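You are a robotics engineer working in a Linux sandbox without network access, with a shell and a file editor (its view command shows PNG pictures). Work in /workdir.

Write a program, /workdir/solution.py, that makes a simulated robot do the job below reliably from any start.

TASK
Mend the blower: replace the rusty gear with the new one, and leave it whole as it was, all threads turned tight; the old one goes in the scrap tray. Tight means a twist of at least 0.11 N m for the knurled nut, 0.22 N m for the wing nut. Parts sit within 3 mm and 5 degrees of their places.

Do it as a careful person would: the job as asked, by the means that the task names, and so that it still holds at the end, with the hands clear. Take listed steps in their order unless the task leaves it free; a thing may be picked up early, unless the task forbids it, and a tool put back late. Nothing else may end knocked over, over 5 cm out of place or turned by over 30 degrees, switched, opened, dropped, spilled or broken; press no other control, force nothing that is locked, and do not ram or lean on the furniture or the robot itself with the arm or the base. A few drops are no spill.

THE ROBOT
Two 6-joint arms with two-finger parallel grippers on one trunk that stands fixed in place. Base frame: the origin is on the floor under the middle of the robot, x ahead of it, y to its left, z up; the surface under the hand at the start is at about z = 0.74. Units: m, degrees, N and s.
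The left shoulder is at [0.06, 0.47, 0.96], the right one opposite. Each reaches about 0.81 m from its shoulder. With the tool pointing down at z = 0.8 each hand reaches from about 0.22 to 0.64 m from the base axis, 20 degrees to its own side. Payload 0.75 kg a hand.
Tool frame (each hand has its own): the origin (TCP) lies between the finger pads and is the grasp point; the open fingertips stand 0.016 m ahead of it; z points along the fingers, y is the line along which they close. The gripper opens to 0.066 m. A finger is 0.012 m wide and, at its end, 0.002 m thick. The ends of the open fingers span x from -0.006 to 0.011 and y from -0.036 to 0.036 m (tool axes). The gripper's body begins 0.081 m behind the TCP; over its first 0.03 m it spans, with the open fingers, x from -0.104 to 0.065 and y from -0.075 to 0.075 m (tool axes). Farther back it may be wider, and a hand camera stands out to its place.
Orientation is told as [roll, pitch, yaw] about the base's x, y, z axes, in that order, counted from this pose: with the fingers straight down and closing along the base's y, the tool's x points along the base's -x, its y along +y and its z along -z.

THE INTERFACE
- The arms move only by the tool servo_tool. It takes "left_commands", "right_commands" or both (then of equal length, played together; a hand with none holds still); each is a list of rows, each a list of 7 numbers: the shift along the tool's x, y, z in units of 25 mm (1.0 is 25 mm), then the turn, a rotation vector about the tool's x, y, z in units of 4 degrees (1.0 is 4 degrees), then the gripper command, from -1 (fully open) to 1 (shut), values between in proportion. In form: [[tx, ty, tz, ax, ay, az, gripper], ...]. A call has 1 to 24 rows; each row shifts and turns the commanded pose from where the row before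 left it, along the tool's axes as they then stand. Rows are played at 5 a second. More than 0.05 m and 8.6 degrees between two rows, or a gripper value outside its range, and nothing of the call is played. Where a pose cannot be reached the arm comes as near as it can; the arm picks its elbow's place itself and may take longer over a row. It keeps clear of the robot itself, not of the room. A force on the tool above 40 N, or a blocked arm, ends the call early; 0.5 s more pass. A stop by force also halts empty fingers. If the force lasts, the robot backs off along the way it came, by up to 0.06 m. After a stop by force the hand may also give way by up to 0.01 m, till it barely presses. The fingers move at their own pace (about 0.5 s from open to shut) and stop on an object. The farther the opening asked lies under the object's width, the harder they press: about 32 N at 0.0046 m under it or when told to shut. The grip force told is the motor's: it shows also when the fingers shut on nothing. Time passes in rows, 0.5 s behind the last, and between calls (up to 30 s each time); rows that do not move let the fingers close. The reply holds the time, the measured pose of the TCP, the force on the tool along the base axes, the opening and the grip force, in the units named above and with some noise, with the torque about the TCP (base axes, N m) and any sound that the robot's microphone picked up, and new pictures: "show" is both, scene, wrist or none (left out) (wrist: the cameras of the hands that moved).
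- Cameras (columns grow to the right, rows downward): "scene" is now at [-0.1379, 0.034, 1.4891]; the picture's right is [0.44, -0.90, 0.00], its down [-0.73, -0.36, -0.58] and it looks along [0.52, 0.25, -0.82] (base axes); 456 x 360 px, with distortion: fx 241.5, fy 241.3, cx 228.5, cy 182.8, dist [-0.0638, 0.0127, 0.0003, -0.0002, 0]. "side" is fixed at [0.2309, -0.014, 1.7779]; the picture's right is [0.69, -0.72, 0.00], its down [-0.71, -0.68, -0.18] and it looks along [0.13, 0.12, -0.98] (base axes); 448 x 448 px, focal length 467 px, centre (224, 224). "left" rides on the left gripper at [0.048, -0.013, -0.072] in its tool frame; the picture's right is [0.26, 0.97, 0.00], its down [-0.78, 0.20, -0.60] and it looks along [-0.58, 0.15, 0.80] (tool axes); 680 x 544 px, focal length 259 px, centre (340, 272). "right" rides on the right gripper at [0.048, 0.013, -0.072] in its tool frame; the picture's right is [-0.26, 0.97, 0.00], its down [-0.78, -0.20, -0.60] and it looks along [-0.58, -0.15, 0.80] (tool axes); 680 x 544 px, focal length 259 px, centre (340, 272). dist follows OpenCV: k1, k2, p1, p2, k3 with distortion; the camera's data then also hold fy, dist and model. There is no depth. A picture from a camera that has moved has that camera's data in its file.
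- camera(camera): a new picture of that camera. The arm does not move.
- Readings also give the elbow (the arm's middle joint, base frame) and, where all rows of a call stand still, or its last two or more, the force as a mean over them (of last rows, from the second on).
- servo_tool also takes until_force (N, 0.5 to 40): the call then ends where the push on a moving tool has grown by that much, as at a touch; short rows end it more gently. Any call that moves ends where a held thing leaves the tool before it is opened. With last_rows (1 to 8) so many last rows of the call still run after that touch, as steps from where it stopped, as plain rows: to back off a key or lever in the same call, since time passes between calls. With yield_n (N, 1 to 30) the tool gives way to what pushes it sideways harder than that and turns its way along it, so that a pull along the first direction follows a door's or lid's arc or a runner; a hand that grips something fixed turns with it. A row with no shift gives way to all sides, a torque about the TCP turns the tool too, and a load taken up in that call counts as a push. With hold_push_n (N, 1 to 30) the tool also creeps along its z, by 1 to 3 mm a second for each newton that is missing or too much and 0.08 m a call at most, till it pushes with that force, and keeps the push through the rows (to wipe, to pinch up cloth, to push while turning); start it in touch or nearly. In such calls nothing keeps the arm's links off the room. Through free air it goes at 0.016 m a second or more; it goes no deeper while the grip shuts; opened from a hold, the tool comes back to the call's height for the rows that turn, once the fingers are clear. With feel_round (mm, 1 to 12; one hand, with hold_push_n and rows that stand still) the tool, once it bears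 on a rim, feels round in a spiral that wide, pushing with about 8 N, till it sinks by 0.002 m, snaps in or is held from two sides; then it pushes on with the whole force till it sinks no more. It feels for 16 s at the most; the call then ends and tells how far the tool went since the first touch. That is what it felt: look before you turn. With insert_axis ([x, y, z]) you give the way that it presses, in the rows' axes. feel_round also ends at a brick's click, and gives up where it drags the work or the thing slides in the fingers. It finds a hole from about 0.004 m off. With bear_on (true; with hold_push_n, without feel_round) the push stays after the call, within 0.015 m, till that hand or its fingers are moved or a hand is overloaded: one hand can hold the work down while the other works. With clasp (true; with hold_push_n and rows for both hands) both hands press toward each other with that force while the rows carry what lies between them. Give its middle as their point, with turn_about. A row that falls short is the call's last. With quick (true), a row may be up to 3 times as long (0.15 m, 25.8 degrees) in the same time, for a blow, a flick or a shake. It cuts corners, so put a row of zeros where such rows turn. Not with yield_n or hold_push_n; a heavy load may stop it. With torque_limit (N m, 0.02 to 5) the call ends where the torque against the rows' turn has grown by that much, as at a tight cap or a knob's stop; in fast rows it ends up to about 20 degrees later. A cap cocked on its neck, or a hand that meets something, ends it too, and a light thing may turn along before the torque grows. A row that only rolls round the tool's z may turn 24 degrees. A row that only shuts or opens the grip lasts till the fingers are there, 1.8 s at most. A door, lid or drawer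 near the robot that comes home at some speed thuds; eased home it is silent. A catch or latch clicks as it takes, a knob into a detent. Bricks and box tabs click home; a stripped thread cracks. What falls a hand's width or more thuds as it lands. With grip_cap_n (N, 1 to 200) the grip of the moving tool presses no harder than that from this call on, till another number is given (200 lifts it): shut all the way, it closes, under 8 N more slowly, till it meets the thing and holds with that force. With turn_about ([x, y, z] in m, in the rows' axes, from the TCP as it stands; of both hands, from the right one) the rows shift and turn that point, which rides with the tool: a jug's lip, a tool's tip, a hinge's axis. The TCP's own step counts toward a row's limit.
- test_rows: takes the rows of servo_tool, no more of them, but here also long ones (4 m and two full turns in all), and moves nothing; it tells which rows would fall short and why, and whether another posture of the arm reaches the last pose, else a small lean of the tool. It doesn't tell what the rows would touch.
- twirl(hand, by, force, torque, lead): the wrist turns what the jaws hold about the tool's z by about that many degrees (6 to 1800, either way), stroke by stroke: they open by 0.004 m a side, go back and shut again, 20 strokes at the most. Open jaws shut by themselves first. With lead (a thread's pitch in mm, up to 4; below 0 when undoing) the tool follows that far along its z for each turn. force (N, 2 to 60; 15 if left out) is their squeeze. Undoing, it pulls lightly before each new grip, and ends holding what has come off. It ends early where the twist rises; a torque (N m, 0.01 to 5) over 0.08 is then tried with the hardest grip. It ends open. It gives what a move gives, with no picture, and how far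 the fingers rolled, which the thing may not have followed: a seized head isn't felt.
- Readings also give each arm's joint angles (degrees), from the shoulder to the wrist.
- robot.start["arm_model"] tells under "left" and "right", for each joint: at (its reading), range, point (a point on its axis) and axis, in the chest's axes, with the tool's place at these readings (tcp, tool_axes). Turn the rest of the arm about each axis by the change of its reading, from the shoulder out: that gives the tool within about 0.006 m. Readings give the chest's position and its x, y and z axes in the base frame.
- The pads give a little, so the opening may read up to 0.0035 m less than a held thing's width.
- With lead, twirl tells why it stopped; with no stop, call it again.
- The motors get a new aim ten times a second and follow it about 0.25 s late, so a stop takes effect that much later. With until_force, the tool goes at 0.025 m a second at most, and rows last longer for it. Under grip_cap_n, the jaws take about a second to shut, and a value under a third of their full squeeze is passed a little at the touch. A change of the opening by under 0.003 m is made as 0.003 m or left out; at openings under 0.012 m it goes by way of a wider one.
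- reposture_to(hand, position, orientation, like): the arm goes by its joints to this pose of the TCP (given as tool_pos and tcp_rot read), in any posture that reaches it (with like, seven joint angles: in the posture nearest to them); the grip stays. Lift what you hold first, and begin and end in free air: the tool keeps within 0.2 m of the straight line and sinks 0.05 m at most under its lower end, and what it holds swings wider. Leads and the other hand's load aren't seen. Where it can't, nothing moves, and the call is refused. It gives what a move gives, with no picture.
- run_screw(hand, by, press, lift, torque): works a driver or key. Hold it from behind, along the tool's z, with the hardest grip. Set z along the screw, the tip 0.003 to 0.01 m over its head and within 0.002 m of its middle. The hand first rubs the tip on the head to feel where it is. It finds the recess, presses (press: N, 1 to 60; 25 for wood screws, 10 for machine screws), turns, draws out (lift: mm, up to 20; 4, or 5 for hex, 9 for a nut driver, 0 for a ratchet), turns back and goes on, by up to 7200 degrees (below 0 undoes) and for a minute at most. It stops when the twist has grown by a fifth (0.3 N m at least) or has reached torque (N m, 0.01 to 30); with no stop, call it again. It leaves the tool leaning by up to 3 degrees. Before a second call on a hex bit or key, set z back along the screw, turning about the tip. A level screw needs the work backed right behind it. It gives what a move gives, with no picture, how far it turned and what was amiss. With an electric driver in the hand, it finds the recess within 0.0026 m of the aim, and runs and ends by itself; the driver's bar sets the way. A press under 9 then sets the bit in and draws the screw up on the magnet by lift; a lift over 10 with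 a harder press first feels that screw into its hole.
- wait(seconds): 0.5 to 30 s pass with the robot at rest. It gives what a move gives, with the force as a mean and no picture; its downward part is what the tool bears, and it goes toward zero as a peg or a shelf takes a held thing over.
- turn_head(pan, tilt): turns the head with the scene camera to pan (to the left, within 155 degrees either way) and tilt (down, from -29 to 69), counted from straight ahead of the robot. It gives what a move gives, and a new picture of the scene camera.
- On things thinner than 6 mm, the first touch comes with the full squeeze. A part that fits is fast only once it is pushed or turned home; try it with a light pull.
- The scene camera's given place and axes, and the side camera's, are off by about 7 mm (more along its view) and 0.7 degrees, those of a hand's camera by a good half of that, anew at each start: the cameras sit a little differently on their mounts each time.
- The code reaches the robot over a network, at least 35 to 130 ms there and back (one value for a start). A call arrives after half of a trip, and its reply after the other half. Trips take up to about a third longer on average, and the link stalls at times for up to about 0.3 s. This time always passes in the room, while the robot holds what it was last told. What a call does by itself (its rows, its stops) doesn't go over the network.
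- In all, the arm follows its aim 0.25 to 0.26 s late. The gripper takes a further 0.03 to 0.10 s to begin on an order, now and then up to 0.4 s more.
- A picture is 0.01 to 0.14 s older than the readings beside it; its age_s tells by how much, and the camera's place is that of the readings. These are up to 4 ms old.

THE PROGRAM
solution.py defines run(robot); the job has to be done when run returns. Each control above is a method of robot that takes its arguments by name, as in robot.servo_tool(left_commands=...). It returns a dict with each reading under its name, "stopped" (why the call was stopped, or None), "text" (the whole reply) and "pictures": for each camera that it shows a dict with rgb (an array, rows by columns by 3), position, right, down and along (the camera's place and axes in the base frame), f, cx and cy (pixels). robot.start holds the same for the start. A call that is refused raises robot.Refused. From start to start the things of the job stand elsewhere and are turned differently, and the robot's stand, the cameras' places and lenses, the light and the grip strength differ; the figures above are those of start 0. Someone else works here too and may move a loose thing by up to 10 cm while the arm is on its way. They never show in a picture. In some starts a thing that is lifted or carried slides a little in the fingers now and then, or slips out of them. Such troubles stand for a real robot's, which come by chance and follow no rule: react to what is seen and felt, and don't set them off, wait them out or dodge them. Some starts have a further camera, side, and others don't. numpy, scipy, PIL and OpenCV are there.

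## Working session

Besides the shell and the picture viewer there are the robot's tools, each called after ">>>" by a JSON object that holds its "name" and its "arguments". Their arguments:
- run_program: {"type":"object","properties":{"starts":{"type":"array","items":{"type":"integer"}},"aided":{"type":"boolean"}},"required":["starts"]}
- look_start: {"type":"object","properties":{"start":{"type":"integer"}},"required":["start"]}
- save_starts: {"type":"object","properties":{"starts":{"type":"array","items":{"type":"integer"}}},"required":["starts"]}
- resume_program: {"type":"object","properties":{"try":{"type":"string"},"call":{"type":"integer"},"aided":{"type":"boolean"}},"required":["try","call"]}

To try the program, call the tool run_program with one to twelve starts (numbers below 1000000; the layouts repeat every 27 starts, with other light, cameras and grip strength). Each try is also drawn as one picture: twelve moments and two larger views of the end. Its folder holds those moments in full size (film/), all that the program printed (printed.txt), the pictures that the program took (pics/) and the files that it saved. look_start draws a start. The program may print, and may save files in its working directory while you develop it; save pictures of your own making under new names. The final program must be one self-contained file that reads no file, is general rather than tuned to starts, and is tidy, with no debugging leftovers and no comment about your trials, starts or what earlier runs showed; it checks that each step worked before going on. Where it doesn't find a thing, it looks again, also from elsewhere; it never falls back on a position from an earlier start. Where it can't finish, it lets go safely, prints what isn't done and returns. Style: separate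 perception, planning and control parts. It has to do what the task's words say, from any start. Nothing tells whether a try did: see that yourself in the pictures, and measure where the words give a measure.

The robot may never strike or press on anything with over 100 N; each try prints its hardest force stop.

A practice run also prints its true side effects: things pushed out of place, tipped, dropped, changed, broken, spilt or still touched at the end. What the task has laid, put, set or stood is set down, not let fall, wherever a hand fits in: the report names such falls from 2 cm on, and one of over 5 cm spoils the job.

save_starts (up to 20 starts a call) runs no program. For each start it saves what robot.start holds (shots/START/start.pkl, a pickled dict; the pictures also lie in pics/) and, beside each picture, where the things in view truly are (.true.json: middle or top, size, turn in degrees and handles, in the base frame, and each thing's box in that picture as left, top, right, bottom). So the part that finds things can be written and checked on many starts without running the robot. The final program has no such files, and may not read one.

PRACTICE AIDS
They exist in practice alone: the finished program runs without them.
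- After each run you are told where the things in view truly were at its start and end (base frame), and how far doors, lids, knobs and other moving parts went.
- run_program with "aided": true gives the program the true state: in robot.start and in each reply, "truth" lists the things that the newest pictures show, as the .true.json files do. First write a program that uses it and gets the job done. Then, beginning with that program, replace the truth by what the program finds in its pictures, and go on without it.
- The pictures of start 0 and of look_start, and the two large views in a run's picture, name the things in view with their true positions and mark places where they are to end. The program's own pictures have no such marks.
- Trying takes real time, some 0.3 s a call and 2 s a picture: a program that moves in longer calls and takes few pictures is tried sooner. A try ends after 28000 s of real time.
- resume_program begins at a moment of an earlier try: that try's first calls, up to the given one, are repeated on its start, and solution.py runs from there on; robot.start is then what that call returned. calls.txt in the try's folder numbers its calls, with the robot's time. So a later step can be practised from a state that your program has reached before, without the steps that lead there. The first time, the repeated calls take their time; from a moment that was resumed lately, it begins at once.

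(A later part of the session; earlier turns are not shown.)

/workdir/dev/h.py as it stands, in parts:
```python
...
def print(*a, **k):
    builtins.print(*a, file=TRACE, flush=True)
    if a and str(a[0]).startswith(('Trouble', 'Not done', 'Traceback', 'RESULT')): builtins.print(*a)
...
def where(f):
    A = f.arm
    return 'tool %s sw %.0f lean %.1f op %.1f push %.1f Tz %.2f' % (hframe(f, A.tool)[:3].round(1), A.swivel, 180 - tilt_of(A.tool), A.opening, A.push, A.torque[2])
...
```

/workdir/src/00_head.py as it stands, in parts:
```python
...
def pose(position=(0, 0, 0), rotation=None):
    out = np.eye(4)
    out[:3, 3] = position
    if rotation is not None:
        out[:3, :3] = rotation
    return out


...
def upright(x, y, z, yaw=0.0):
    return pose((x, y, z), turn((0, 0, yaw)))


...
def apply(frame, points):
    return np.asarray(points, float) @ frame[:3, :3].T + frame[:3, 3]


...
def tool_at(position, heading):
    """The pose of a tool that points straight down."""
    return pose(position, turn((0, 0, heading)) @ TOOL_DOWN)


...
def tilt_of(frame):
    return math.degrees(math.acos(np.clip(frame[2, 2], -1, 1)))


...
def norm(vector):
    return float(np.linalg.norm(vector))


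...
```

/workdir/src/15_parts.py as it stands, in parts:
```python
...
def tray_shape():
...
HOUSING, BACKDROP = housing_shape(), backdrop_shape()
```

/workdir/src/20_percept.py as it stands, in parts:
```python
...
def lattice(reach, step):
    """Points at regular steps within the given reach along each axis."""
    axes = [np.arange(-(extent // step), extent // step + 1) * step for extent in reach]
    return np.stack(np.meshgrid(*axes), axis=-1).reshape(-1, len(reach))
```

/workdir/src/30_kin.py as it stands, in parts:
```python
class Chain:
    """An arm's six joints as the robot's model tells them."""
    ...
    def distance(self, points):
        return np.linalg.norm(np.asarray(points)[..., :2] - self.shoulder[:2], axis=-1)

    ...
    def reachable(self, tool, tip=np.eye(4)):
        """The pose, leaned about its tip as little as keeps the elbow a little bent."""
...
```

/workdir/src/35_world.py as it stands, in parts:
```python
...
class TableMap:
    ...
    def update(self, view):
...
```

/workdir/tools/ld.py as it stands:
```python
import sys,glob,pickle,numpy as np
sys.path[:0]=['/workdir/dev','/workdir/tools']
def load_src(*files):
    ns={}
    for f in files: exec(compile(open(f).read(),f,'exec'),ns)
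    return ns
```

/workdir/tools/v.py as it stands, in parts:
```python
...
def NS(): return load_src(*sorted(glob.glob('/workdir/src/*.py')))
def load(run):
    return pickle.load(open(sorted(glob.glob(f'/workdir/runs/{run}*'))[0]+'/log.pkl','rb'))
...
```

```bash
cd /workdir; sed -n 1,4p runs/054_start13/printed.txt | cut -c1-200; grep -n "^ *54[0-7]\b" runs/054_start13/calls.txt | cut -c1-200; python - <<'E'
import pickle,numpy as np,sys
np.set_printoptions(precision=1,suppress=True,linewidth=200)
for n in ('t02','t03','t05'):
    d=pickle.load(open(f'runs/054_start13/{n}.state','rb')); print(n,d['arms']['left']['aim'])
print(d['model']['left']['range']); print(np.array(d['model']['left']['point'])*1000, d['model']['left']['at'], d['model']['left']['tcp'])
E
python tools/v.py 054_start13 76 77 78 raw sc=500 cols=3; ls runs/054_start13/film | head -20
```

```text
SAVED s00 call 0 t 0.0
 survey [412.  72.] -120 {'new': array([426., 348.]), 'tray': array([ 408., -216.])} cpu 12.0
Done: find the blower.
SAVED s01 call 3 t 4.8
540:540 662.9 s camera
541:541 667.8 s servo_tool
542:542 667.8 s camera
543:543 669.9 s servo_tool
544:544 671.4 s servo_tool
545:545 672.9 s servo_tool
546:546 674.4 s servo_tool
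547:547 676.8 s servo_tool
t02 [51.4 71.  29.9 -1.1 30.5 -1.8]
t03 [51.5 69.8 33.7 -1.5 29.  -1.5]
t05 [51.4 67.6 37.3 -1.2 30.1 -1.8]
[[-175.0, 175.0], [-104.0, 70.0], [0.0, 0.0], [2.0, 178.0], [-175.0, 175.0], [-105.0, 126.0], [-175.0, 175.0]]
[[ 60.  470.  -48. ]
 [ 60.  470.    0. ]
 [ 60.  470.    0. ]
 [134.5 378.4 282.2]
 [260.7 223.3 283.7]
 [323.8 145.7 284.5]
 [323.  146.5 179.8]] [50.88, 11.48, 0.0, 78.07, 0.03, 91.05, 50.73] [0.3224, 0.1472, 0.0848]
00_0s.png
01_44s.png
02_68s.png
03_101s.png
04_127s.png
05_177s.png
06_222s.png
07_309s.png
08_385s.png
09_529s.png
10_619s.png
11_704s.png
```

View /workdir/runs/054_start13/film.png

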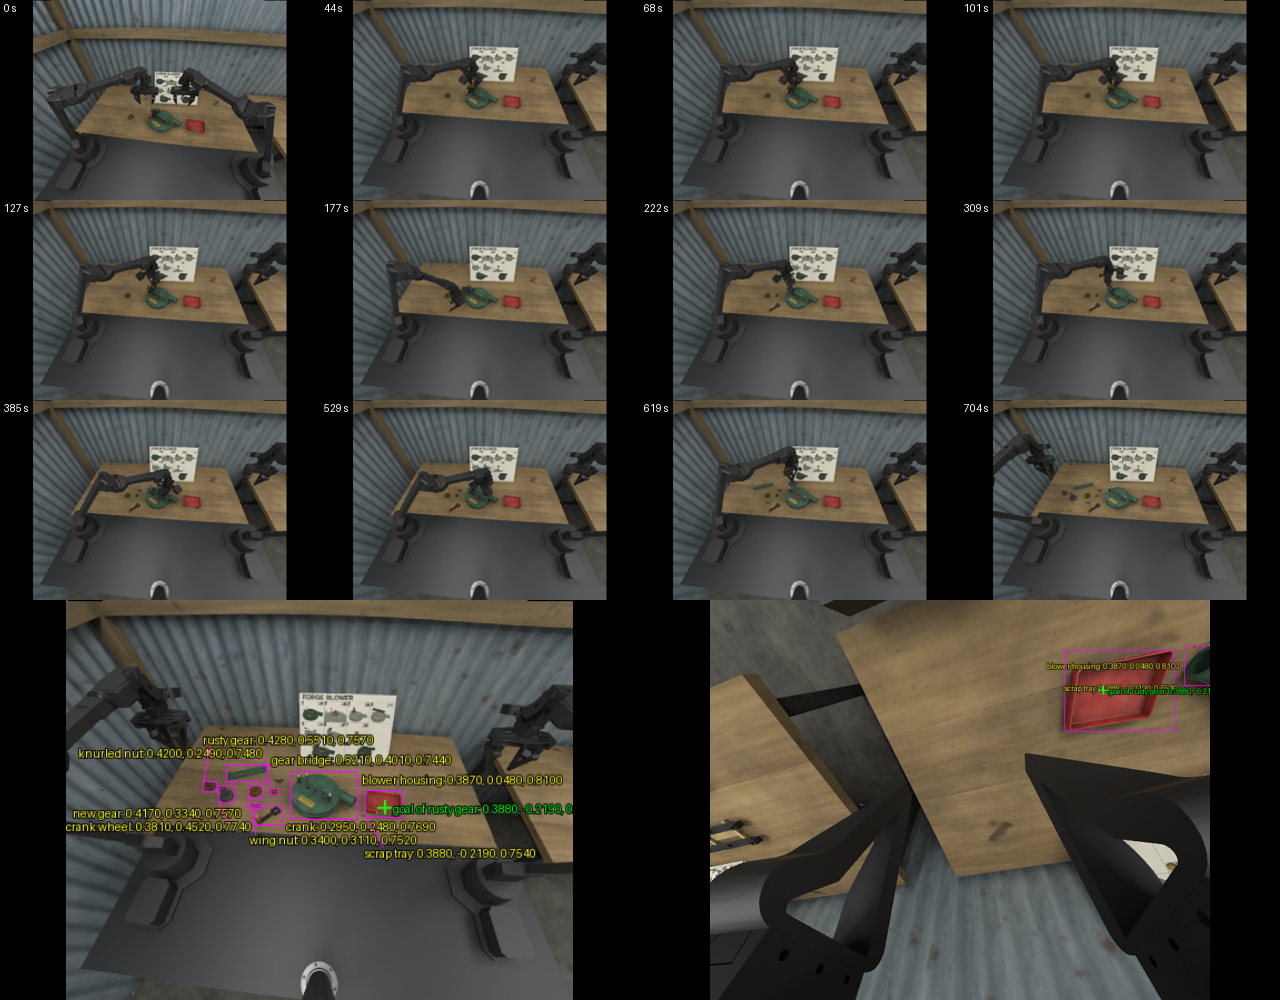

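```bash
cd /workdir; cat tools/lay.py | head -30; cat > tools/common.py <<'E'
import sys; sys.path.insert(0,'/workdir/tools')
from v import *
import json
ns=NS(); globals().update(ns); np.set_printoptions(precision=0,suppress=True,linewidth=200)
for s in range(27):
    st=pickle.load(open(f'shots/{s}/start.pkl','rb')); T={}
    for f in glob.glob(f'shots/{s}/pics/*.true.json'):
        t=json.load(open(f)); t=t if isinstance(t,list) else t['things']
        for x in t: T[x['name']]=x
    L,R=Chain(st,'left'),Chain(st,'right'); g=np.array(T['rusty gear']['centre'])*1000; yaw=T['blower housing']['yaw']; H=upright(g[0],g[1],740,yaw)@pose((-0.5,0,0))
    tr=np.array(T['tray']['top'])*1000; TR=upright(tr[0],tr[1],740,T['tray']['yaw'])
    ob=np.vstack([apply(H,np.vstack([HOUSING.points,HOUSING.corners])),apply(TR,tray_shape().points)])[:,:2]
    P=lattice((200,300),5)+(450,0); from scipy.spatial import cKDTree
    gap=cKDTree(ob).query(P)[0]-28.5; ok=(gap>14)&(np.linalg.norm(P-H[:2,3],axis=1)>106)&(np.linalg.norm(P-tr[:2],axis=1)>70)
    far=np.maximum(L.distance(P),R.distance(P)); out=[]
    for x0 in (300,275):
        m=ok&(P[:,0]>x0); i=np.argmin(np.where(m,far,1e9)); out+=[P[i],'%.0f'%far[i]]
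    t=tool_at((g[0],g[1],830),0)
    print(s,'seat L %.0f R %.0f lean %.0f'%(L.distance(g),R.distance(g),180-tilt_of(R.reachable(t))),'tray L %.0f'%L.distance(tr),'common',*out)
E
python tools/common.py
```

```text
import json,pickle,numpy as np
def layout(s):
    T={}
    for c in ['scene','left','right','side']:
        try: t=json.load(open(f'/workdir/shots/{s}/pics/000_{c}.true.json'))
        except: continue
        for th in t['things']: T[th['name']]=th
    h=T['blower housing']; yaw=h['yaw']; u=np.array([np.cos(np.radians(yaw)),np.sin(np.radians(yaw))]); o=np.array(h['centre'][:2])*1000-20*u
    T.setdefault('scrap tray',dict(centre=[0,0],yaw=0)); T.setdefault('new gear',dict(centre=[0,0],yaw=0))
    return o,yaw,u,T
if __name__=='__main__':
  for s in range(27):
    o,yaw,u,T=layout(s); d=pickle.load(open(f'/workdir/shots/{s}/start.pkl','rb'))
    L=np.array(d['arm_model']['left']['point'][1][:2])*1000;R=np.array(d['arm_model']['right']['point'][1][:2])*1000
    f=lambda p:'%3d/%3d'%(np.linalg.norm(p-L),np.linalg.norm(p-R))
    g=np.array(T['new gear']['centre'][:2])*1000; t=np.array(T['scrap tray']['centre'][:2])*1000
    print(s,o.round(),yaw,'far',f(o+70*u),'near',f(o-86*u),'gear',f(o),'new',g,f(g),'tray',t,T['scrap tray']['yaw'],f(t),d['chest position'][2])
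0 seat L 472 R 789 lean 50 tray L 604 common [305  45] 570 [280  40] 555
1 seat L 501 R 686 lean 29 tray L 760 common [305   0] 530 [280   0] 519
2 seat L 515 R 694 lean 32 tray L 770 common [305   0] 530 [280   0] 519
3 seat L 501 R 671 lean 25 tray L 779 common [305  -5] 534 [280   0] 519
4 seat L 525 R 641 lean 16 tray L 733 common [305 -40] 566 [280 -15] 533
5 seat L 534 R 705 lean 36 tray L 822 common [305   0] 530 [280   0] 519
6 seat L 403 R 749 lean 50 tray L 616 common [395   0] 577 [280  20] 537
7 seat L 565 R 648 lean 18 tray L 825 common [305  -5] 535 [280   0] 519
8 seat L 513 R 788 lean 50 tray L 670 common [305   0] 530 [280   0] 519
9 seat L 494 R 666 lean 23 tray L 761 common [305 -15] 543 [280   0] 519
10 seat L 390 R 791 lean 50 tray L 627 common [305  20] 548 [280  10] 528
11 seat L 470 R 709 lean 37 tray L 709 common [305   0] 530 [280   0] 519
12 seat L 518 R 689 lean 30 tray L 778 common [305   0] 530 [280   0] 519
13 seat L 528 R 631 lean 13 tray L 763 common [305 -55] 579 [280 -30] 546
14 seat L 484 R 665 lean 23 tray L 794 common [305 -15] 544 [280   0] 519
15 seat L 484 R 716 lean 39 tray L 650 common [305  -5] 534 [280   0] 519
16 seat L 537 R 594 lean 2 tray L 779 common [ 305 -100] 620 [280 -85] 597
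17 seat L 403 R 794 lean 50 tray L 643 common [305   0] 530 [280   0] 519
18 seat L 492 R 762 lean 50 tray L 698 common [305   0] 530 [280   0] 519
19 seat L 532 R 658 lean 21 tray L 785 common [305 -15] 544 [280   0] 519
20 seat L 516 R 685 lean 29 tray L 748 common [305   0] 530 [280   0] 519
21 seat L 509 R 695 lean 32 tray L 766 common [305   0] 530 [280   0] 519
22 seat L 540 R 654 lean 20 tray L 875 common [305 -15] 543 [280   0] 519
23 seat L 433 R 727 lean 43 tray L 639 common [305  20] 548 [280   0] 519
24 seat L 520 R 663 lean 22 tray L 778 common [305 -10] 539 [280   0] 519
25 seat L 534 R 709 lean 37 tray L 775 common [305   0] 530 [280   0] 519
26 seat L 530 R 588 lean 1 tray L 782 common [ 305 -105] 625 [280 -90] 602
```

```bash
cd /workdir; ls; wc -l src/*; cat tools/mk.sh; cat src/00_head* src/10_shape* src/15_parts*
```

```text
dev
old
out
pics
runs
shots
solution.py
src
start0
tools
  107 src/00_head.py
  128 src/10_shape.py
  128 src/15_parts.py
  230 src/20_percept.py
  141 src/30_kin.py
  209 src/35_world.py
  135 src/40_plan.py
  212 src/50_control.py
  398 src/55_skills.py
  140 src/57_nuts.py
  101 src/60_job.py
 1929 total
#!/bin/bash
cd /workdir; cat src/*.py "$@" > solution.py; python -c "import ast;ast.parse(open('solution.py').read())"; wc -l solution.py
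"""Mend the forge blower: strip it down, swap the rusty gear for the new one and build it up again.

Lengths are in millimetres and angles in degrees; a pose is a 4 x 4 matrix.
The parts of this file: geometry, shapes, perception, planning, control, and the job itself.
"""
import math
from collections import namedtuple
from functools import partial

import cv2
import numpy as np
from scipy.ndimage import distance_transform_edt
from scipy.spatial import ConvexHull
from scipy.spatial.transform import Rotation


# ======================================================================================
# Geometry
# ======================================================================================

UP = np.array([0.0, 0.0, 1.0])
TOOL_DOWN = np.diag([-1.0, 1.0, -1.0])


def pose(position=(0, 0, 0), rotation=None):
    out = np.eye(4)
    out[:3, 3] = position
    if rotation is not None:
        out[:3, :3] = rotation
    return out


def turn(vector):
    return Rotation.from_rotvec(np.asarray(vector, float), degrees=True).as_matrix()


def turn_vector(rotation):
    return Rotation.from_matrix(rotation[:3, :3]).as_rotvec(degrees=True)


def upright(x, y, z, yaw=0.0):
    return pose((x, y, z), turn((0, 0, yaw)))


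def inverse(frame):
    return pose(-frame[:3, :3].T @ frame[:3, 3], frame[:3, :3].T)


def apply(frame, points):
    return np.asarray(points, float) @ frame[:3, :3].T + frame[:3, 3]


def nudged(frame, step):
    """The frame shifted by step[:3] and turned about its own origin by step[3:], in its parent's axes."""
    return pose(frame[:3, 3] + step[:3], turn(step[3:]) @ frame[:3, :3])


def difference(frame, reference):
    """The step that nudges the reference into the frame."""
    return np.r_[frame[:3, 3] - reference[:3, 3], turn_vector(frame[:3, :3] @ reference[:3, :3].T)]


def yaw_of(frame):
    return math.degrees(math.atan2(frame[1, 0] - frame[0, 1], frame[0, 0] + frame[1, 1]))


def tool_at(position, heading):
    """The pose of a tool that points straight down."""
    return pose(position, turn((0, 0, heading)) @ TOOL_DOWN)


def heading_of(tool):
    return yaw_of(tool[:3, :3] @ TOOL_DOWN)


def raised(frame, height):
    return pose(frame[:3, 3] + UP * height, frame[:3, :3])


def tilt_of(frame):
    return math.degrees(math.acos(np.clip(frame[2, 2], -1, 1)))


def wrap(angle, period=360.0):
    return (angle + period / 2) % period - period / 2


def unit(vectors):
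    vectors = np.asarray(vectors, float)
    return vectors / np.maximum(np.linalg.norm(vectors, axis=-1, keepdims=True), 1e-12)


def norm(vector):
    return float(np.linalg.norm(vector))


def ring(radius, count, centre=(0, 0), start=0.0):
    angles = np.radians(start + np.arange(count) * 360.0 / count)
    return np.c_[np.cos(angles), np.sin(angles)] * radius + centre


def rectangle(x0, x1, y0, y1):
    return np.array([[x0, y0], [x1, y0], [x1, y1], [x0, y1]], float)


def at_height(outline, z):
    return np.c_[outline, np.full(len(outline), float(z))]


# ======================================================================================
# Shapes
# ======================================================================================

# How each material looks beside the wooden table top: the shift of its hue, as log(red / green) and
# log(blue / green), how far that may stray, and its least and greatest relative brightness.
TABLE_HUE = (0.15, -0.29)
MATERIALS = {
    'table': (0.0, 0.0, 0.08, 0.3, 1.6), 'green': (-0.39, 0.13, 0.12, 0.15, 1.4),
    'label': (0.03, -0.34, 0.13, 0.4, 1.8), 'bolt': (-0.10, 0.21, 0.13, 0.15, 2.0),
    'steel': (-0.14, 0.26, 0.10, 0.15, 2.5), 'iron': (-0.15, 0.29, 0.10, 0.05, 1.0),
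    'brass': (0.05, -0.46, 0.17, 0.15, 2.8), 'rust': (0.13, 0.08, 0.12, 0.15, 1.2),
    'handle': (0.27, -0.2, 0.15, 0.2, 1.8), 'red': (0.75, 0.3, 0.25, 0.2, 1.6),
    'paper': (-0.11, 0.18, 0.07, 1.3, 4.0), 'finger': (-0.15, 0.26, 0.12, 0.01, 0.45),
    'mirror': (-0.08, 0.06, 1.0, 0.15, 1.3), 'hole': (0.0, 0.0, 9.0, 0.01, 9.0), 'unknown': (0.0, 0.0, 9.0, 0.01, 9.0),
}
MATERIAL = {name: index for index, name in enumerate(MATERIALS)}
LOOKS = np.array(list(MATERIALS.values()))


class Shape:
    """A rigid body: convex solids, which hide things, and the edges that show in a picture."""

    def __init__(self):
        self.solids, self.cones = [], []
        self.corners, self.points, self.steps = np.zeros((3, 0, 3))

    def solid(self, corners, material):
        corners = np.asarray(corners, float)
        planes = np.unique(ConvexHull(corners).equations.round(6), axis=0)
        centre = corners.mean(axis=0)
        radius = np.linalg.norm(corners - centre, axis=1).max()
        self.solids.append((planes, MATERIAL[material], centre, radius))
        if material != 'unknown':
            self.corners = np.vstack([self.corners, corners])

    def line(self, start, end, spacing=1.2):
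        start, end = np.asarray(start, float), np.asarray(end, float)
        count = max(1, int(norm(end - start) / spacing + 0.37))
        step = (end - start) / count
        self.points = np.vstack([self.points, start + np.outer(np.arange(count) + 0.5, step)])
        self.steps = np.vstack([self.steps, np.tile(step, (count, 1))])

    def loop(self, corners, spacing=1.2):
        for start, end in zip(corners, np.roll(corners, -1, axis=0)):
            self.line(start, end, spacing)

    def circle(self, radius, z, centre=(0, 0)):
        count = 180 if radius > 40 else 72 if radius > 7 else 24
        self.points = np.vstack([self.points, at_height(ring(radius, count, centre), z)])
        self.steps = np.vstack([self.steps, at_height(ring(radius * 2 * math.pi / count, count, start=90), 0)])

    def prism(self, outline, z0, z1, material, edges=True, spacing=1.2):
        low, high = at_height(outline, z0), at_height(outline, z1)
        self.solid(np.vstack([low, high]), material)
        if edges:
            self.loop(high, spacing)
        if edges and z1 - z0 > 1:
            self.loop(low, spacing)
            for start, end in zip(low, high):
                self.line(start, end, spacing)

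    def lathe(self, profile, material, centre=(0, 0), edges=True):
        """A body of revolution about a vertical axis; the profile lists (radius, z) from the bottom up."""
        for (r0, z0), (r1, z1) in zip(profile, profile[1:]):
            if z1 > z0:
                sides = 48 if r0 > 40 else 24 if r0 > 7 else 12
                self.solid(np.vstack([at_height(ring(r0, sides, centre), z0),
                                      at_height(ring(r1, sides, centre), z1)]), material)
                if edges:
                    self.cones.append((*centre, r0, z0, r1, z1))
        for radius, z in profile if edges else ():
            self.circle(radius, z, centre)

    def hole(self, radius, z, centre=(0, 0), material='hole'):
        """A round patch on a level face: the mouth of a hole, or a face that looks unlike the body's sides."""
        lift = 0.05 if material == 'hole' else 0.02
        self.prism(ring(radius, 24, centre), z - 0.1, z + lift, material, edges=False)
        self.circle(radius, z, centre)

    def cog(self, teeth, z0, z1, material, module=1.5):
        root, tip = module * (teeth / 2 - 1.25), module * (teeth / 2 + 1)
        tooth = np.array([[root - 0.1, -0.97 * module], [tip, -0.36 * module], [tip, 0.36 * module], [root - 0.1, 0.97 * module]])
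        self.lathe([(root, z0), (root, z1)], material, edges=False)
        outline = []
        for angle in np.arange(teeth) * 360 / teeth:
            outline.extend(turned := tooth @ turn((0, 0, angle))[:2, :2].T)
            self.prism(turned, z0, z1, material, edges=False)
        self.loop(at_height(outline, z1), 1.5)

    def edges(self, eye):
        """Points on the edges and the steps along them, with the outlines of the cones as seen from the eye."""
        points, steps = [self.points], [self.steps]
        for x, y, r0, z0, r1, z1 in self.cones:
            radius = r0 + (r1 - r0) * (eye[2] - z0) / (z1 - z0)
            spread = math.acos(np.clip(radius / max(math.hypot(eye[0] - x, eye[1] - y), 1e-6), -1, 1))
            count = max(1, int((z1 - z0) / 1.2 + 0.37))
            for side in (-spread, spread):
                angle = math.atan2(eye[1] - y, eye[0] - x) + side
                out = np.array([math.cos(angle), math.sin(angle)])
                step = np.r_[out * (r1 - r0), z1 - z0] / count
                points.append(np.r_[out * r0 + (x, y), z0] + np.outer(np.arange(count) + 0.5, step))
                steps.append(np.tile(step * (0.05 < spread < math.pi - 0.05), (count, 1)))
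        return np.vstack(points), np.vstack(steps)


def cast(bodies, eye, directions):
    """Follows rays into (shape, pose) bodies; gives the distance, material and normal of each first hit."""
    distance = np.full(len(directions), np.inf)
    material = np.full(len(directions), MATERIAL['table'])
    normal = np.tile(UP, (len(directions), 1))
    for shape, frame in bodies:
        origin, rays = apply(inverse(frame), eye), directions @ frame[:3, :3]
        for planes, kind, centre, radius in shape.solids:
            offset = centre - origin
            near = np.flatnonzero(offset @ offset - (rays @ offset) ** 2 < radius ** 2)
            if not len(near):
                continue
            slope = rays[near] @ planes[:, :3].T
            crossing = -(planes[:, :3] @ origin + planes[:, 3]) / np.where(np.abs(slope) < 1e-9, 1e-9, slope)
            entries = np.where(slope <= -1e-9, crossing, -np.inf)
            enter, leave = entries.max(axis=1), np.where(slope > -1e-9, crossing, np.inf).min(axis=1)
            hit = (enter < leave) & (enter > 0) & (enter < distance[near])
            distance[near[hit]], material[near[hit]] = enter[hit], kind
            normal[near[hit]] = planes[entries[hit].argmax(axis=1), :3] @ frame[:3, :3].T
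    return distance, material, normal


TABLE_TOP = 740.0
POST_X, GEAR_X, FAN_X, STUD_XS, BRIDGE_X = -40.0, 0.5, 39.5, (-86.0, 70.0), -8.0
HANDLE_TOP, POST_TOP, SQUARE_TOP, HUB_TOP, STUD_TOP, PIN_TOP = 178.0, 140.2, 129.6, 118.0, 104.0, 93.0
THREAD_PITCH = 1.25


def finger_outline(opening, length=1.0):
    """The tapering ends of both fingers in the tool's frame; length is the share of the taper to model."""
    shape = Shape()
    for side in (-1, 1):
        mirror, apart = np.array([1, side, 1]), np.array([0, opening / 2, 0])
        tip = (at_height(rectangle(-2.0, 7.9, 0.0, 1.9), FINGERTIP) + apart) * mirror
        root = (np.array([[-19.7, 4.8, -35], [18.4, 5.9, -35], [18.4, 23.4, -35], [-19.7, 23.4, -35]]) + apart) * mirror
        root = tip + (root - tip) * length
        rest = [(x, y, z) for x, z in ((24, -38), (24, -64), (-30, -64), (-21, -38)) for y in (5, 28)]
        shape.solid(np.vstack([tip, root]), 'finger')
        shape.solid(np.vstack([root, (rest + apart) * mirror]), 'unknown')
        shape.loop(tip, 1.0)
        for start, end in zip(tip[::2], root[::2]):
            shape.line(start, start + 0.8 * (end - start), 1.0)
    return shape


def finger_screen(side):
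    """What one finger hides, with a small margin, from its inner face outward."""
    shape, mirror = Shape(), np.array([1, side, 1])
    waist = [(-21, 4.3, -35), (19, 5.2, -35), (19.5, 24.5, -35), (-21, 24.5, -35)]
    root = [(x, y, z) for x, z in ((24, -45), (24, -56), (19.5, -62), (19.5, -80), (-30, -60), (-30, -80))
            for y in (5.5, 27)]
    shape.solid(np.vstack([at_height(rectangle(-2.4, 8.3, -0.2, 2.2), FINGERTIP + 0.3), waist]) * mirror, 'unknown')
    shape.solid(np.vstack([waist, root]) * mirror, 'unknown')
    return shape


def housing_shape():
    shape = Shape()
    shape.lathe([(97, 0), (101, 4), (101, 22), (106, 22), (106, 28), (101, 28), (101, 46), (97, 50)], 'green')
    for centre in ring(88, 8, start=22):
        shape.prism(ring(4.6, 6, centre, 30), 50, 53, 'bolt')
    shape.prism(rectangle(-35, 35, -72, -48), 50, 50.3, 'label')
    shape.solid([(x, 60 + y, 26 + z) for x in (40, 146) for y, z in ring(25, 12)], 'green')
    for x in STUD_XS:
        shape.lathe([(8, 50), (8, 86)], 'iron', (x, 0))
    for x, top in [(POST_X, POST_TOP), (GEAR_X, PIN_TOP), (FAN_X, PIN_TOP)] + [(x, STUD_TOP) for x in STUD_XS]:
        shape.lathe([(4, 50), (4, top - 1), (3, top)], 'mirror', (x, 0), False)
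        shape.hole(3, top, (x, 0), 'steel')
    shape.lathe([(8.5, 50), (8.5, 62)], 'unknown', (POST_X, 0), False)
    shape.lathe([(14, 52), (14, 60)], 'unknown', (FAN_X, 0), False)
    return shape


def gear_shape(material):
    shape = Shape()
    shape.cog(36, 0, 8, material)
    shape.lathe([(12, 8), (12, 18)], 'unknown', edges=False)
    shape.lathe([(7.8, 18), (7.8, 33)], material)
    shape.hole(4.3, 33)
    return shape


def wheel_shape():
    shape = Shape()
    shape.cog(40, 0, 8, 'iron')
    shape.lathe([(12, 8), (12, 56)], 'iron')
    shape.prism(rectangle(-7.85, 7.85, -7.85, 7.85), 56, 67.6, 'steel')
    shape.hole(4.7, 67.6)
    return shape


def bridge_shape():
    shape = Shape()
    shape.prism(rectangle(-92, 92, -19, 19), 0, 8, 'green')
    for x in (POST_X, GEAR_X, FAN_X, *STUD_XS):
        shape.hole(12.55 if x == POST_X else 4.55, 8, (x - BRIDGE_X, 0))
    return shape


def wing_nut_shape():
    shape = Shape()
    shape.lathe([(9.4, 0), (7.85, 11.7)], 'mirror')
    shape.hole(7.85, 11.7, material='steel')
    shape.hole(4.35, 11.7)
    ear = np.array([(7.5, 11.2), (13, 22.6), (17.7, 24.2), (21.8, 21.5), (22.4, 16.4), (17.8, 8), (8, 2)])
    for side in (-1, 1):
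        faces = np.array([[(side * x, y, z) for x, z in ear] for y in (-1.8, 1.8)])
        shape.solid(faces.reshape(-1, 3), 'mirror')
        shape.solid(faces[:, :5].reshape(-1, 3) * (1, 0.97, 1) + (0, 0, 0.1), 'steel')
        for face in faces:
            for start, end in zip(face, face[1:]):
                shape.line(start, end)
    return shape


def crank_shape():
    shape = Shape()
    shape.prism(rectangle(-15.8, 15.8, -15.8, 15.8), 0, 11.6, 'iron')
    shape.prism(rectangle(-8.9, 8.9, -8.9, 8.9), 11.5, 11.65, 'hole')
    shape.prism(rectangle(15.8, 88, -7.5, 7.5), 0, 7.8, 'iron')
    shape.lathe([(7.8, 8), (11.5, 38), (10.5, 54), (6, 58)], 'handle', (78.5, 0))
    return shape


def knurled_nut_shape():
    shape = Shape()
    shape.lathe([(13.6, 0), (15, 3.4), (15, 13), (13.3, 17)], 'brass')
    return shape


def tray_shape():
    shape = Shape()
    shape.prism(rectangle(-70, 70, -50, 50), 0, TRAY_FLOOR, 'red')
    for wall in ((-70, -67, -50, 50), (67, 70, -50, 50), (-70, 70, -50, -47), (-70, 70, 47, 50)):
        shape.prism(rectangle(*wall), TRAY_FLOOR, 28, 'red', edges=False)
    shape.loop(at_height(rectangle(-70, 70, -50, 50), 28), 2.5)
    return shape


def backdrop_shape():
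    shape = Shape()
    shape.prism(rectangle(-600, 600, -600, 600), 200, 210, 'hole', edges=False)
    return shape


FINGERTIP, FULL_OPENING, TRAY_FLOOR = 16.0, 66.0, 4.0
FINGER_SCREENS = {side: finger_screen(side) for side in (-1, 1)}
HOUSING, BACKDROP = housing_shape(), backdrop_shape()
```

```bash
cd /workdir; cat src/20_percept*
```

```text
# ======================================================================================
# Perception
# ======================================================================================

def tones_of(colours):
    """The two hue figures and the log brightness of colours."""
    logs = np.log(np.asarray(colours, np.float32) + 6.0)
    brightness = np.log(np.mean(colours, axis=-1) + 1.0)
    return np.stack([logs[..., 0] - logs[..., 1], logs[..., 2] - logs[..., 1], brightness], axis=-1)


def table_tones(rgb):
    """How the table top looks in this picture; all other colours are judged against it."""
    tones = tones_of(cv2.blur(rgb, (5, 5))[::5, ::5]).reshape(-1, 3)
    tones, middle = tones[tones[:, 2] > math.log(35)], np.r_[TABLE_HUE, math.log(100)]
    for radius in (0.14, 0.11, 0.08, 0.06, 0.05):
        near = np.linalg.norm(tones[:, :2] - middle[:2], axis=1) < radius
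        if near.sum() > 60:
            middle = np.median(tones[near], axis=0)
    return middle


class Picture:
    """A picture with its lens; points are given in the camera's frame (right, down, along)."""

    def __init__(self, data):
        self.rgb = np.asarray(data['rgb'])[..., :3].astype(np.float32)
        self.focal = np.array([data['f'], data.get('fy', data['f'])], float)
        self.centre = np.array([data['cx'], data['cy']], float) - 0.5
        self.radial = np.asarray(data.get('dist', np.zeros(5)), float)[:2]
        axes = Rotation.from_matrix(np.array([data['right'], data['down'], data['along']], float).T)
        self.told = pose(np.asarray(data['position'], float) * 1000, axes.as_matrix())
        self.table, self.maps, self.blanked = table_tones(self.rgb), {}, False

    def project(self, points):
        flat = points[..., :2] / np.maximum(points[..., 2:], 1e-3)
        if self.radial.any():
            square = np.minimum((flat ** 2).sum(axis=-1, keepdims=True), 2.5)
            flat = flat * (1 + self.radial[0] * square + self.radial[1] * square ** 2)
        return flat * self.focal + self.centre

    def rays(self, pixels):
        seen = flat = (np.asarray(pixels, float) - self.centre) / self.focal
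        for _ in range(6 if self.radial.any() else 0):
            square = (flat ** 2).sum(axis=-1, keepdims=True)
            flat = seen / (1 + self.radial[0] * square + self.radial[1] * square ** 2)
        return unit(np.concatenate([flat, np.ones_like(flat[..., :1])], axis=-1))

    def inside(self, pixels, margin=0):
        height, width = self.rgb.shape[:2]
        return ((pixels >= margin) & (pixels <= np.array([width, height]) - 1 - margin)).all(axis=-1)

    def sample(self, pixels, image=None):
        """Values of the image at a two-dimensional array of pixels."""
        pixels = pixels.astype(np.float32)
        return cv2.remap(self.rgb if image is None else image, pixels[..., 0], pixels[..., 1],
                         cv2.INTER_LINEAR, borderMode=cv2.BORDER_REPLICATE)

    def likeness(self, colours, material):
        """From 0 to 1: how well colours suit a material."""
        look, tones = LOOKS[material], tones_of(colours) - self.table
        stray = ((tones[..., :2] - look[..., :2]) ** 2).sum(axis=-1) / look[..., 2] ** 2
        excess = tones[..., 2] - np.clip(tones[..., 2], np.log(look[..., 3]), np.log(look[..., 4]))
        return np.exp(-0.5 * (stray + (excess / 0.2) ** 2))

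    def blank(self, bodies):
        """Leaves out of later matches what these bodies cover."""
        height, width = self.rgb.shape[:2]
        grid = np.stack(np.meshgrid(np.arange(2, width, 5), np.arange(2, height, 5)), axis=-1)
        covered = np.isfinite(cast(bodies, np.zeros(3), self.rays(grid.reshape(-1, 2)))[0])
        covered = cv2.dilate(covered.reshape(grid.shape[:2]).astype(np.uint8), np.ones((3, 3)))
        self.blanked, self.maps = cv2.resize(covered, (width, height), interpolation=cv2.INTER_NEAREST) > 0, {}

    def shows(self, material, points, beyond=0.15):
        """The likeness to a material at the places where points appear; beyond, where they do not."""
        if material not in self.maps:
            likeness = self.likeness(cv2.GaussianBlur(self.rgb, (0, 0), 0.8), material)
            self.maps[material] = np.where(self.blanked, beyond, likeness)
        pixels = self.project(points)
        inside = self.inside(pixels) & (points[..., 2] > 5)
        column, row = np.moveaxis((pixels * inside[..., None]).round().astype(int), -1, 0)
        return np.where(inside, self.maps[material][row, column], beyond)


EDGE_VARIANCE = 6.0
Edges = namedtuple('Edges', 'index points pixels normals weights sides')
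Fit = namedtuple('Fit', 'pose information support length')


def visible_edges(picture, shape, frame, others):
    """The edges of a shape that should show clearly, with the materials to both sides of each."""
    eye = np.zeros(3)
    points, steps = shape.edges(inverse(frame)[:3, 3])
    ahead = apply(frame, points)
    pixels = picture.project(ahead)
    along = picture.project(apply(frame, points + steps / 2)) - picture.project(apply(frame, points - steps / 2))
    length = np.linalg.norm(along, axis=1)
    index = np.flatnonzero((ahead[:, 2] > 10) & picture.inside(pixels, 4) & (length > 0.15))
    bodies = [(shape, frame)] + list(others)
    distance = cast(bodies, eye, unit(ahead[index]))[0]
    index = index[distance > np.linalg.norm(ahead[index], axis=1) - 0.6]
    normals = unit(along[index])[:, ::-1] * (1, -1)
    across = pixels[index, None] + normals[:, None] * np.array([-3.0, -1.0, 1.0, 3.0])[:, None]
    _, material, facing = cast(bodies, eye, picture.rays(across.reshape(-1, 2)))
    material, facing = material.reshape(-1, 4), facing.reshape(-1, 4, 3)
    change = np.where(material[:, 1:] != material[:, :-1], 1.0,
                      0.4 * ((facing[:, 1:] * facing[:, :-1]).sum(axis=2) < 0.8))
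    weights = change[:, 1] * (1 - 0.7 * change[:, 0]) * (1 - 0.7 * change[:, 2]) * np.minimum(length[index], 4)
    weights[(material == MATERIAL['unknown']).any(axis=1)] = 0
    keep = weights > 0
    index = index[keep]
    return Edges(index, points[index], pixels[index], normals[keep], weights[keep], material[keep, 1:3])


def find_edges(picture, edges, pixels, span):
    """Searches across each edge for the colour step that suits it; gives its offset and a confidence."""
    reach = int(2 * span) + 6
    offsets = np.arange(-reach, reach + 1) * 0.5
    line = pixels[:, None] + edges.normals[:, None] * offsets[:, None]
    aside = (edges.normals[:, ::-1] * (0.8, -0.8))[:, None]
    profile = (picture.sample(line - aside) + picture.sample(line) + picture.sample(line + aside)) / 3
    slope = cv2.filter2D(profile, -1, np.array([[-0.5, -1, -0.9, 0, 0.9, 1, 0.5]], np.float32) / 4.4)
    strength = np.linalg.norm(slope, axis=2)
    middle, before, after = strength[:, 5:-5], strength[:, 4:-6], strength[:, 6:-4]
    low, high = profile[:, 1:-9], profile[:, 9:-1]
    suits = (picture.likeness(low, edges.sides[:, :1]) + 0.1) * (picture.likeness(high, edges.sides[:, 1:]) + 0.1)
    contrast = middle / (4 + 0.06 * (low + high).mean(axis=2))
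    score = ((middle >= before) & (middle > after)) * suits * contrast ** 2 / (0.3 + contrast ** 2)
    best = (score * np.sqrt(contrast) * np.exp(-0.7 * (offsets[5:-5] / span) ** 2)).argmax(axis=1)
    pick = np.arange(len(best)), best
    bend = np.minimum(before[pick] + after[pick] - 2 * middle[pick], -1e-6)
    fine = np.clip(0.5 * (before[pick] - after[pick]) / bend, -0.5, 0.5)
    return offsets[5:-5][best] + 0.5 * fine, np.minimum(score[pick], 1.0)


def edge_slopes(picture, edges, frame):
    """How far each edge moves across itself in the picture for each component of a nudge."""
    ahead = apply(frame, edges.points)
    flat = edges.normals * picture.focal
    shift = np.c_[flat, -(flat * ahead[:, :2]).sum(axis=1) / ahead[:, 2]] / ahead[:, 2:]
    return np.c_[shift, np.radians(np.cross(ahead - frame[:3, 3], shift))]


def fit_shape(picture, shape, frame, prior, others=(), riders=(), spans=(6, 4, 2.5, 2), centre=None):
    """Moves a shape (its pose in the camera's frame) until its edges lie on those of the picture.

    prior is the 6 x 6 information on a nudge away from centre. others hide it, as do riders, which move with it.
    """
    centre = frame if centre is None else centre
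    information, support, length, edges, seen_at = np.zeros((6, 6)), 0.0, 0.0, None, None
    for span in spans:
        if edges is None or np.abs(picture.project(apply(frame, edges.points)) - edges.pixels).max() > 1.5:
            edges = visible_edges(picture, shape, frame, list(others) + [(s, frame @ f) for s, f in riders])
        if len(edges.index) < 8:
            return Fit(frame, np.zeros((6, 6)), 0.0, 0.0)
        seen_at = picture.project(apply(frame, edges.points))
        offsets, confidence = find_edges(picture, edges, seen_at, span)
        for scale in np.array([0.6, 0.4, 0.3, 0.22, 0.22]) * span:
            miss = offsets - ((picture.project(apply(frame, edges.points)) - seen_at) * edges.normals).sum(axis=1)
            weights = edges.weights * confidence / (1 + (miss / scale) ** 2) ** 2 / EDGE_VARIANCE
            slopes = edge_slopes(picture, edges, frame)
            information = slopes.T @ (slopes * weights[:, None])
            pull = slopes.T @ (weights * miss) - prior @ difference(frame, centre)
            frame = nudged(frame, np.linalg.solve(information + prior * (1 + scale ** 2), pull))
        length = float((edges.weights * (confidence > 0.15) * (np.abs(miss) < 0.9)).sum())
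        support = length / edges.weights.sum()
    return Fit(frame, information, support, length)


def spread(shift, angle, axes=np.eye(3)):
    """The information of independent errors along and about the given axes."""
    sigma = np.r_[np.broadcast_to(shift, 3), np.broadcast_to(angle, 3)]
    both = np.kron(np.eye(2), axes[:3, :3])
    return both @ np.diag(sigma ** -2.0) @ both.T


def stencil(picture, bodies, others, cells=40):
    """Points on the bodies and just round them, each with a material and a weight for or against it."""
    corners = np.vstack([apply(frame, shape.corners) for shape, frame in bodies])
    pixels = picture.project(corners[corners[:, 2] > 5]) if (corners[:, 2] > 5).any() else np.zeros((1, 2))
    low, high = np.clip([pixels.min(axis=0), pixels.max(axis=0)], 0, picture.rgb.shape[1::-1])
    step = max(math.sqrt(np.prod(high - low)) / cells, 0.7)
    grid = np.stack(np.meshgrid(*[np.arange(a - 3 * step, b + 3 * step, step) for a, b in zip(low, high)]), axis=-1)
    rays = picture.rays(grid.reshape(-1, 2))
    distance, material, _ = cast(bodies, np.zeros(3), rays)
    own = np.isfinite(distance)
    if not own.any():
        return np.zeros((0, 3)), np.zeros(0, int), np.zeros(0)
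    gap, nearest = distance_transform_edt(~own.reshape(grid.shape[:2]), return_indices=True)
    nearest = np.ravel_multi_index(nearest, grid.shape[:2]).ravel()
    distance, material = distance[nearest], material[nearest]
    cover, covering, _ = cast(others, np.zeros(3), rays)
    keep = (gap.ravel() < 3.1) & (cover > distance) & (LOOKS[material, 2] < 1) & (own | (covering != material))
    keep &= picture.inside(grid.reshape(-1, 2))
    weights = np.zeros(len(rays))
    for kind in np.unique(material[keep & own]):
        group = keep & own & (material == kind)
        weights[group] = group.sum() ** -0.5
    weights /= max(weights.sum(), 1e-9)
    weights[keep & ~own] = -0.8 / max((keep & ~own).sum(), 1)
    return rays[keep] * distance[keep, None], material[keep], weights[keep]


def best_match(picture, bodies, others, frames, shifts, cells=40):
    """Tries the bodies (placed in each frame) at all shifts; gives the best score, up to 1, and its frame."""
    def scores(points, material, weights, offsets):
        return sum(picture.shows(kind, points[material == kind] + offsets[:, None]) @ weights[material == kind]
                   for kind in np.unique(material))

    best = (-1.0, frames[0])
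    for frame in frames:
        sample = stencil(picture, [(shape, frame @ place) for shape, place in bodies], others, cells)
        if len(sample[0]) < 20:
            continue
        tried = shifts
        if len(shifts) > 300:
            some = np.arange(0, len(sample[0]), 7)
            tried = shifts[np.argsort(-scores(*(column[some] for column in sample), shifts))[:150]]
        values = scores(*sample, tried)
        if values.max() > best[0]:
            best = (float(values.max()), pose(frame[:3, 3] + tried[values.argmax()], frame[:3, :3]))
    return best


def lattice(reach, step):
    """Points at regular steps within the given reach along each axis."""
    axes = [np.arange(-(extent // step), extent // step + 1) * step for extent in reach]
    return np.stack(np.meshgrid(*axes), axis=-1).reshape(-1, len(reach))
```

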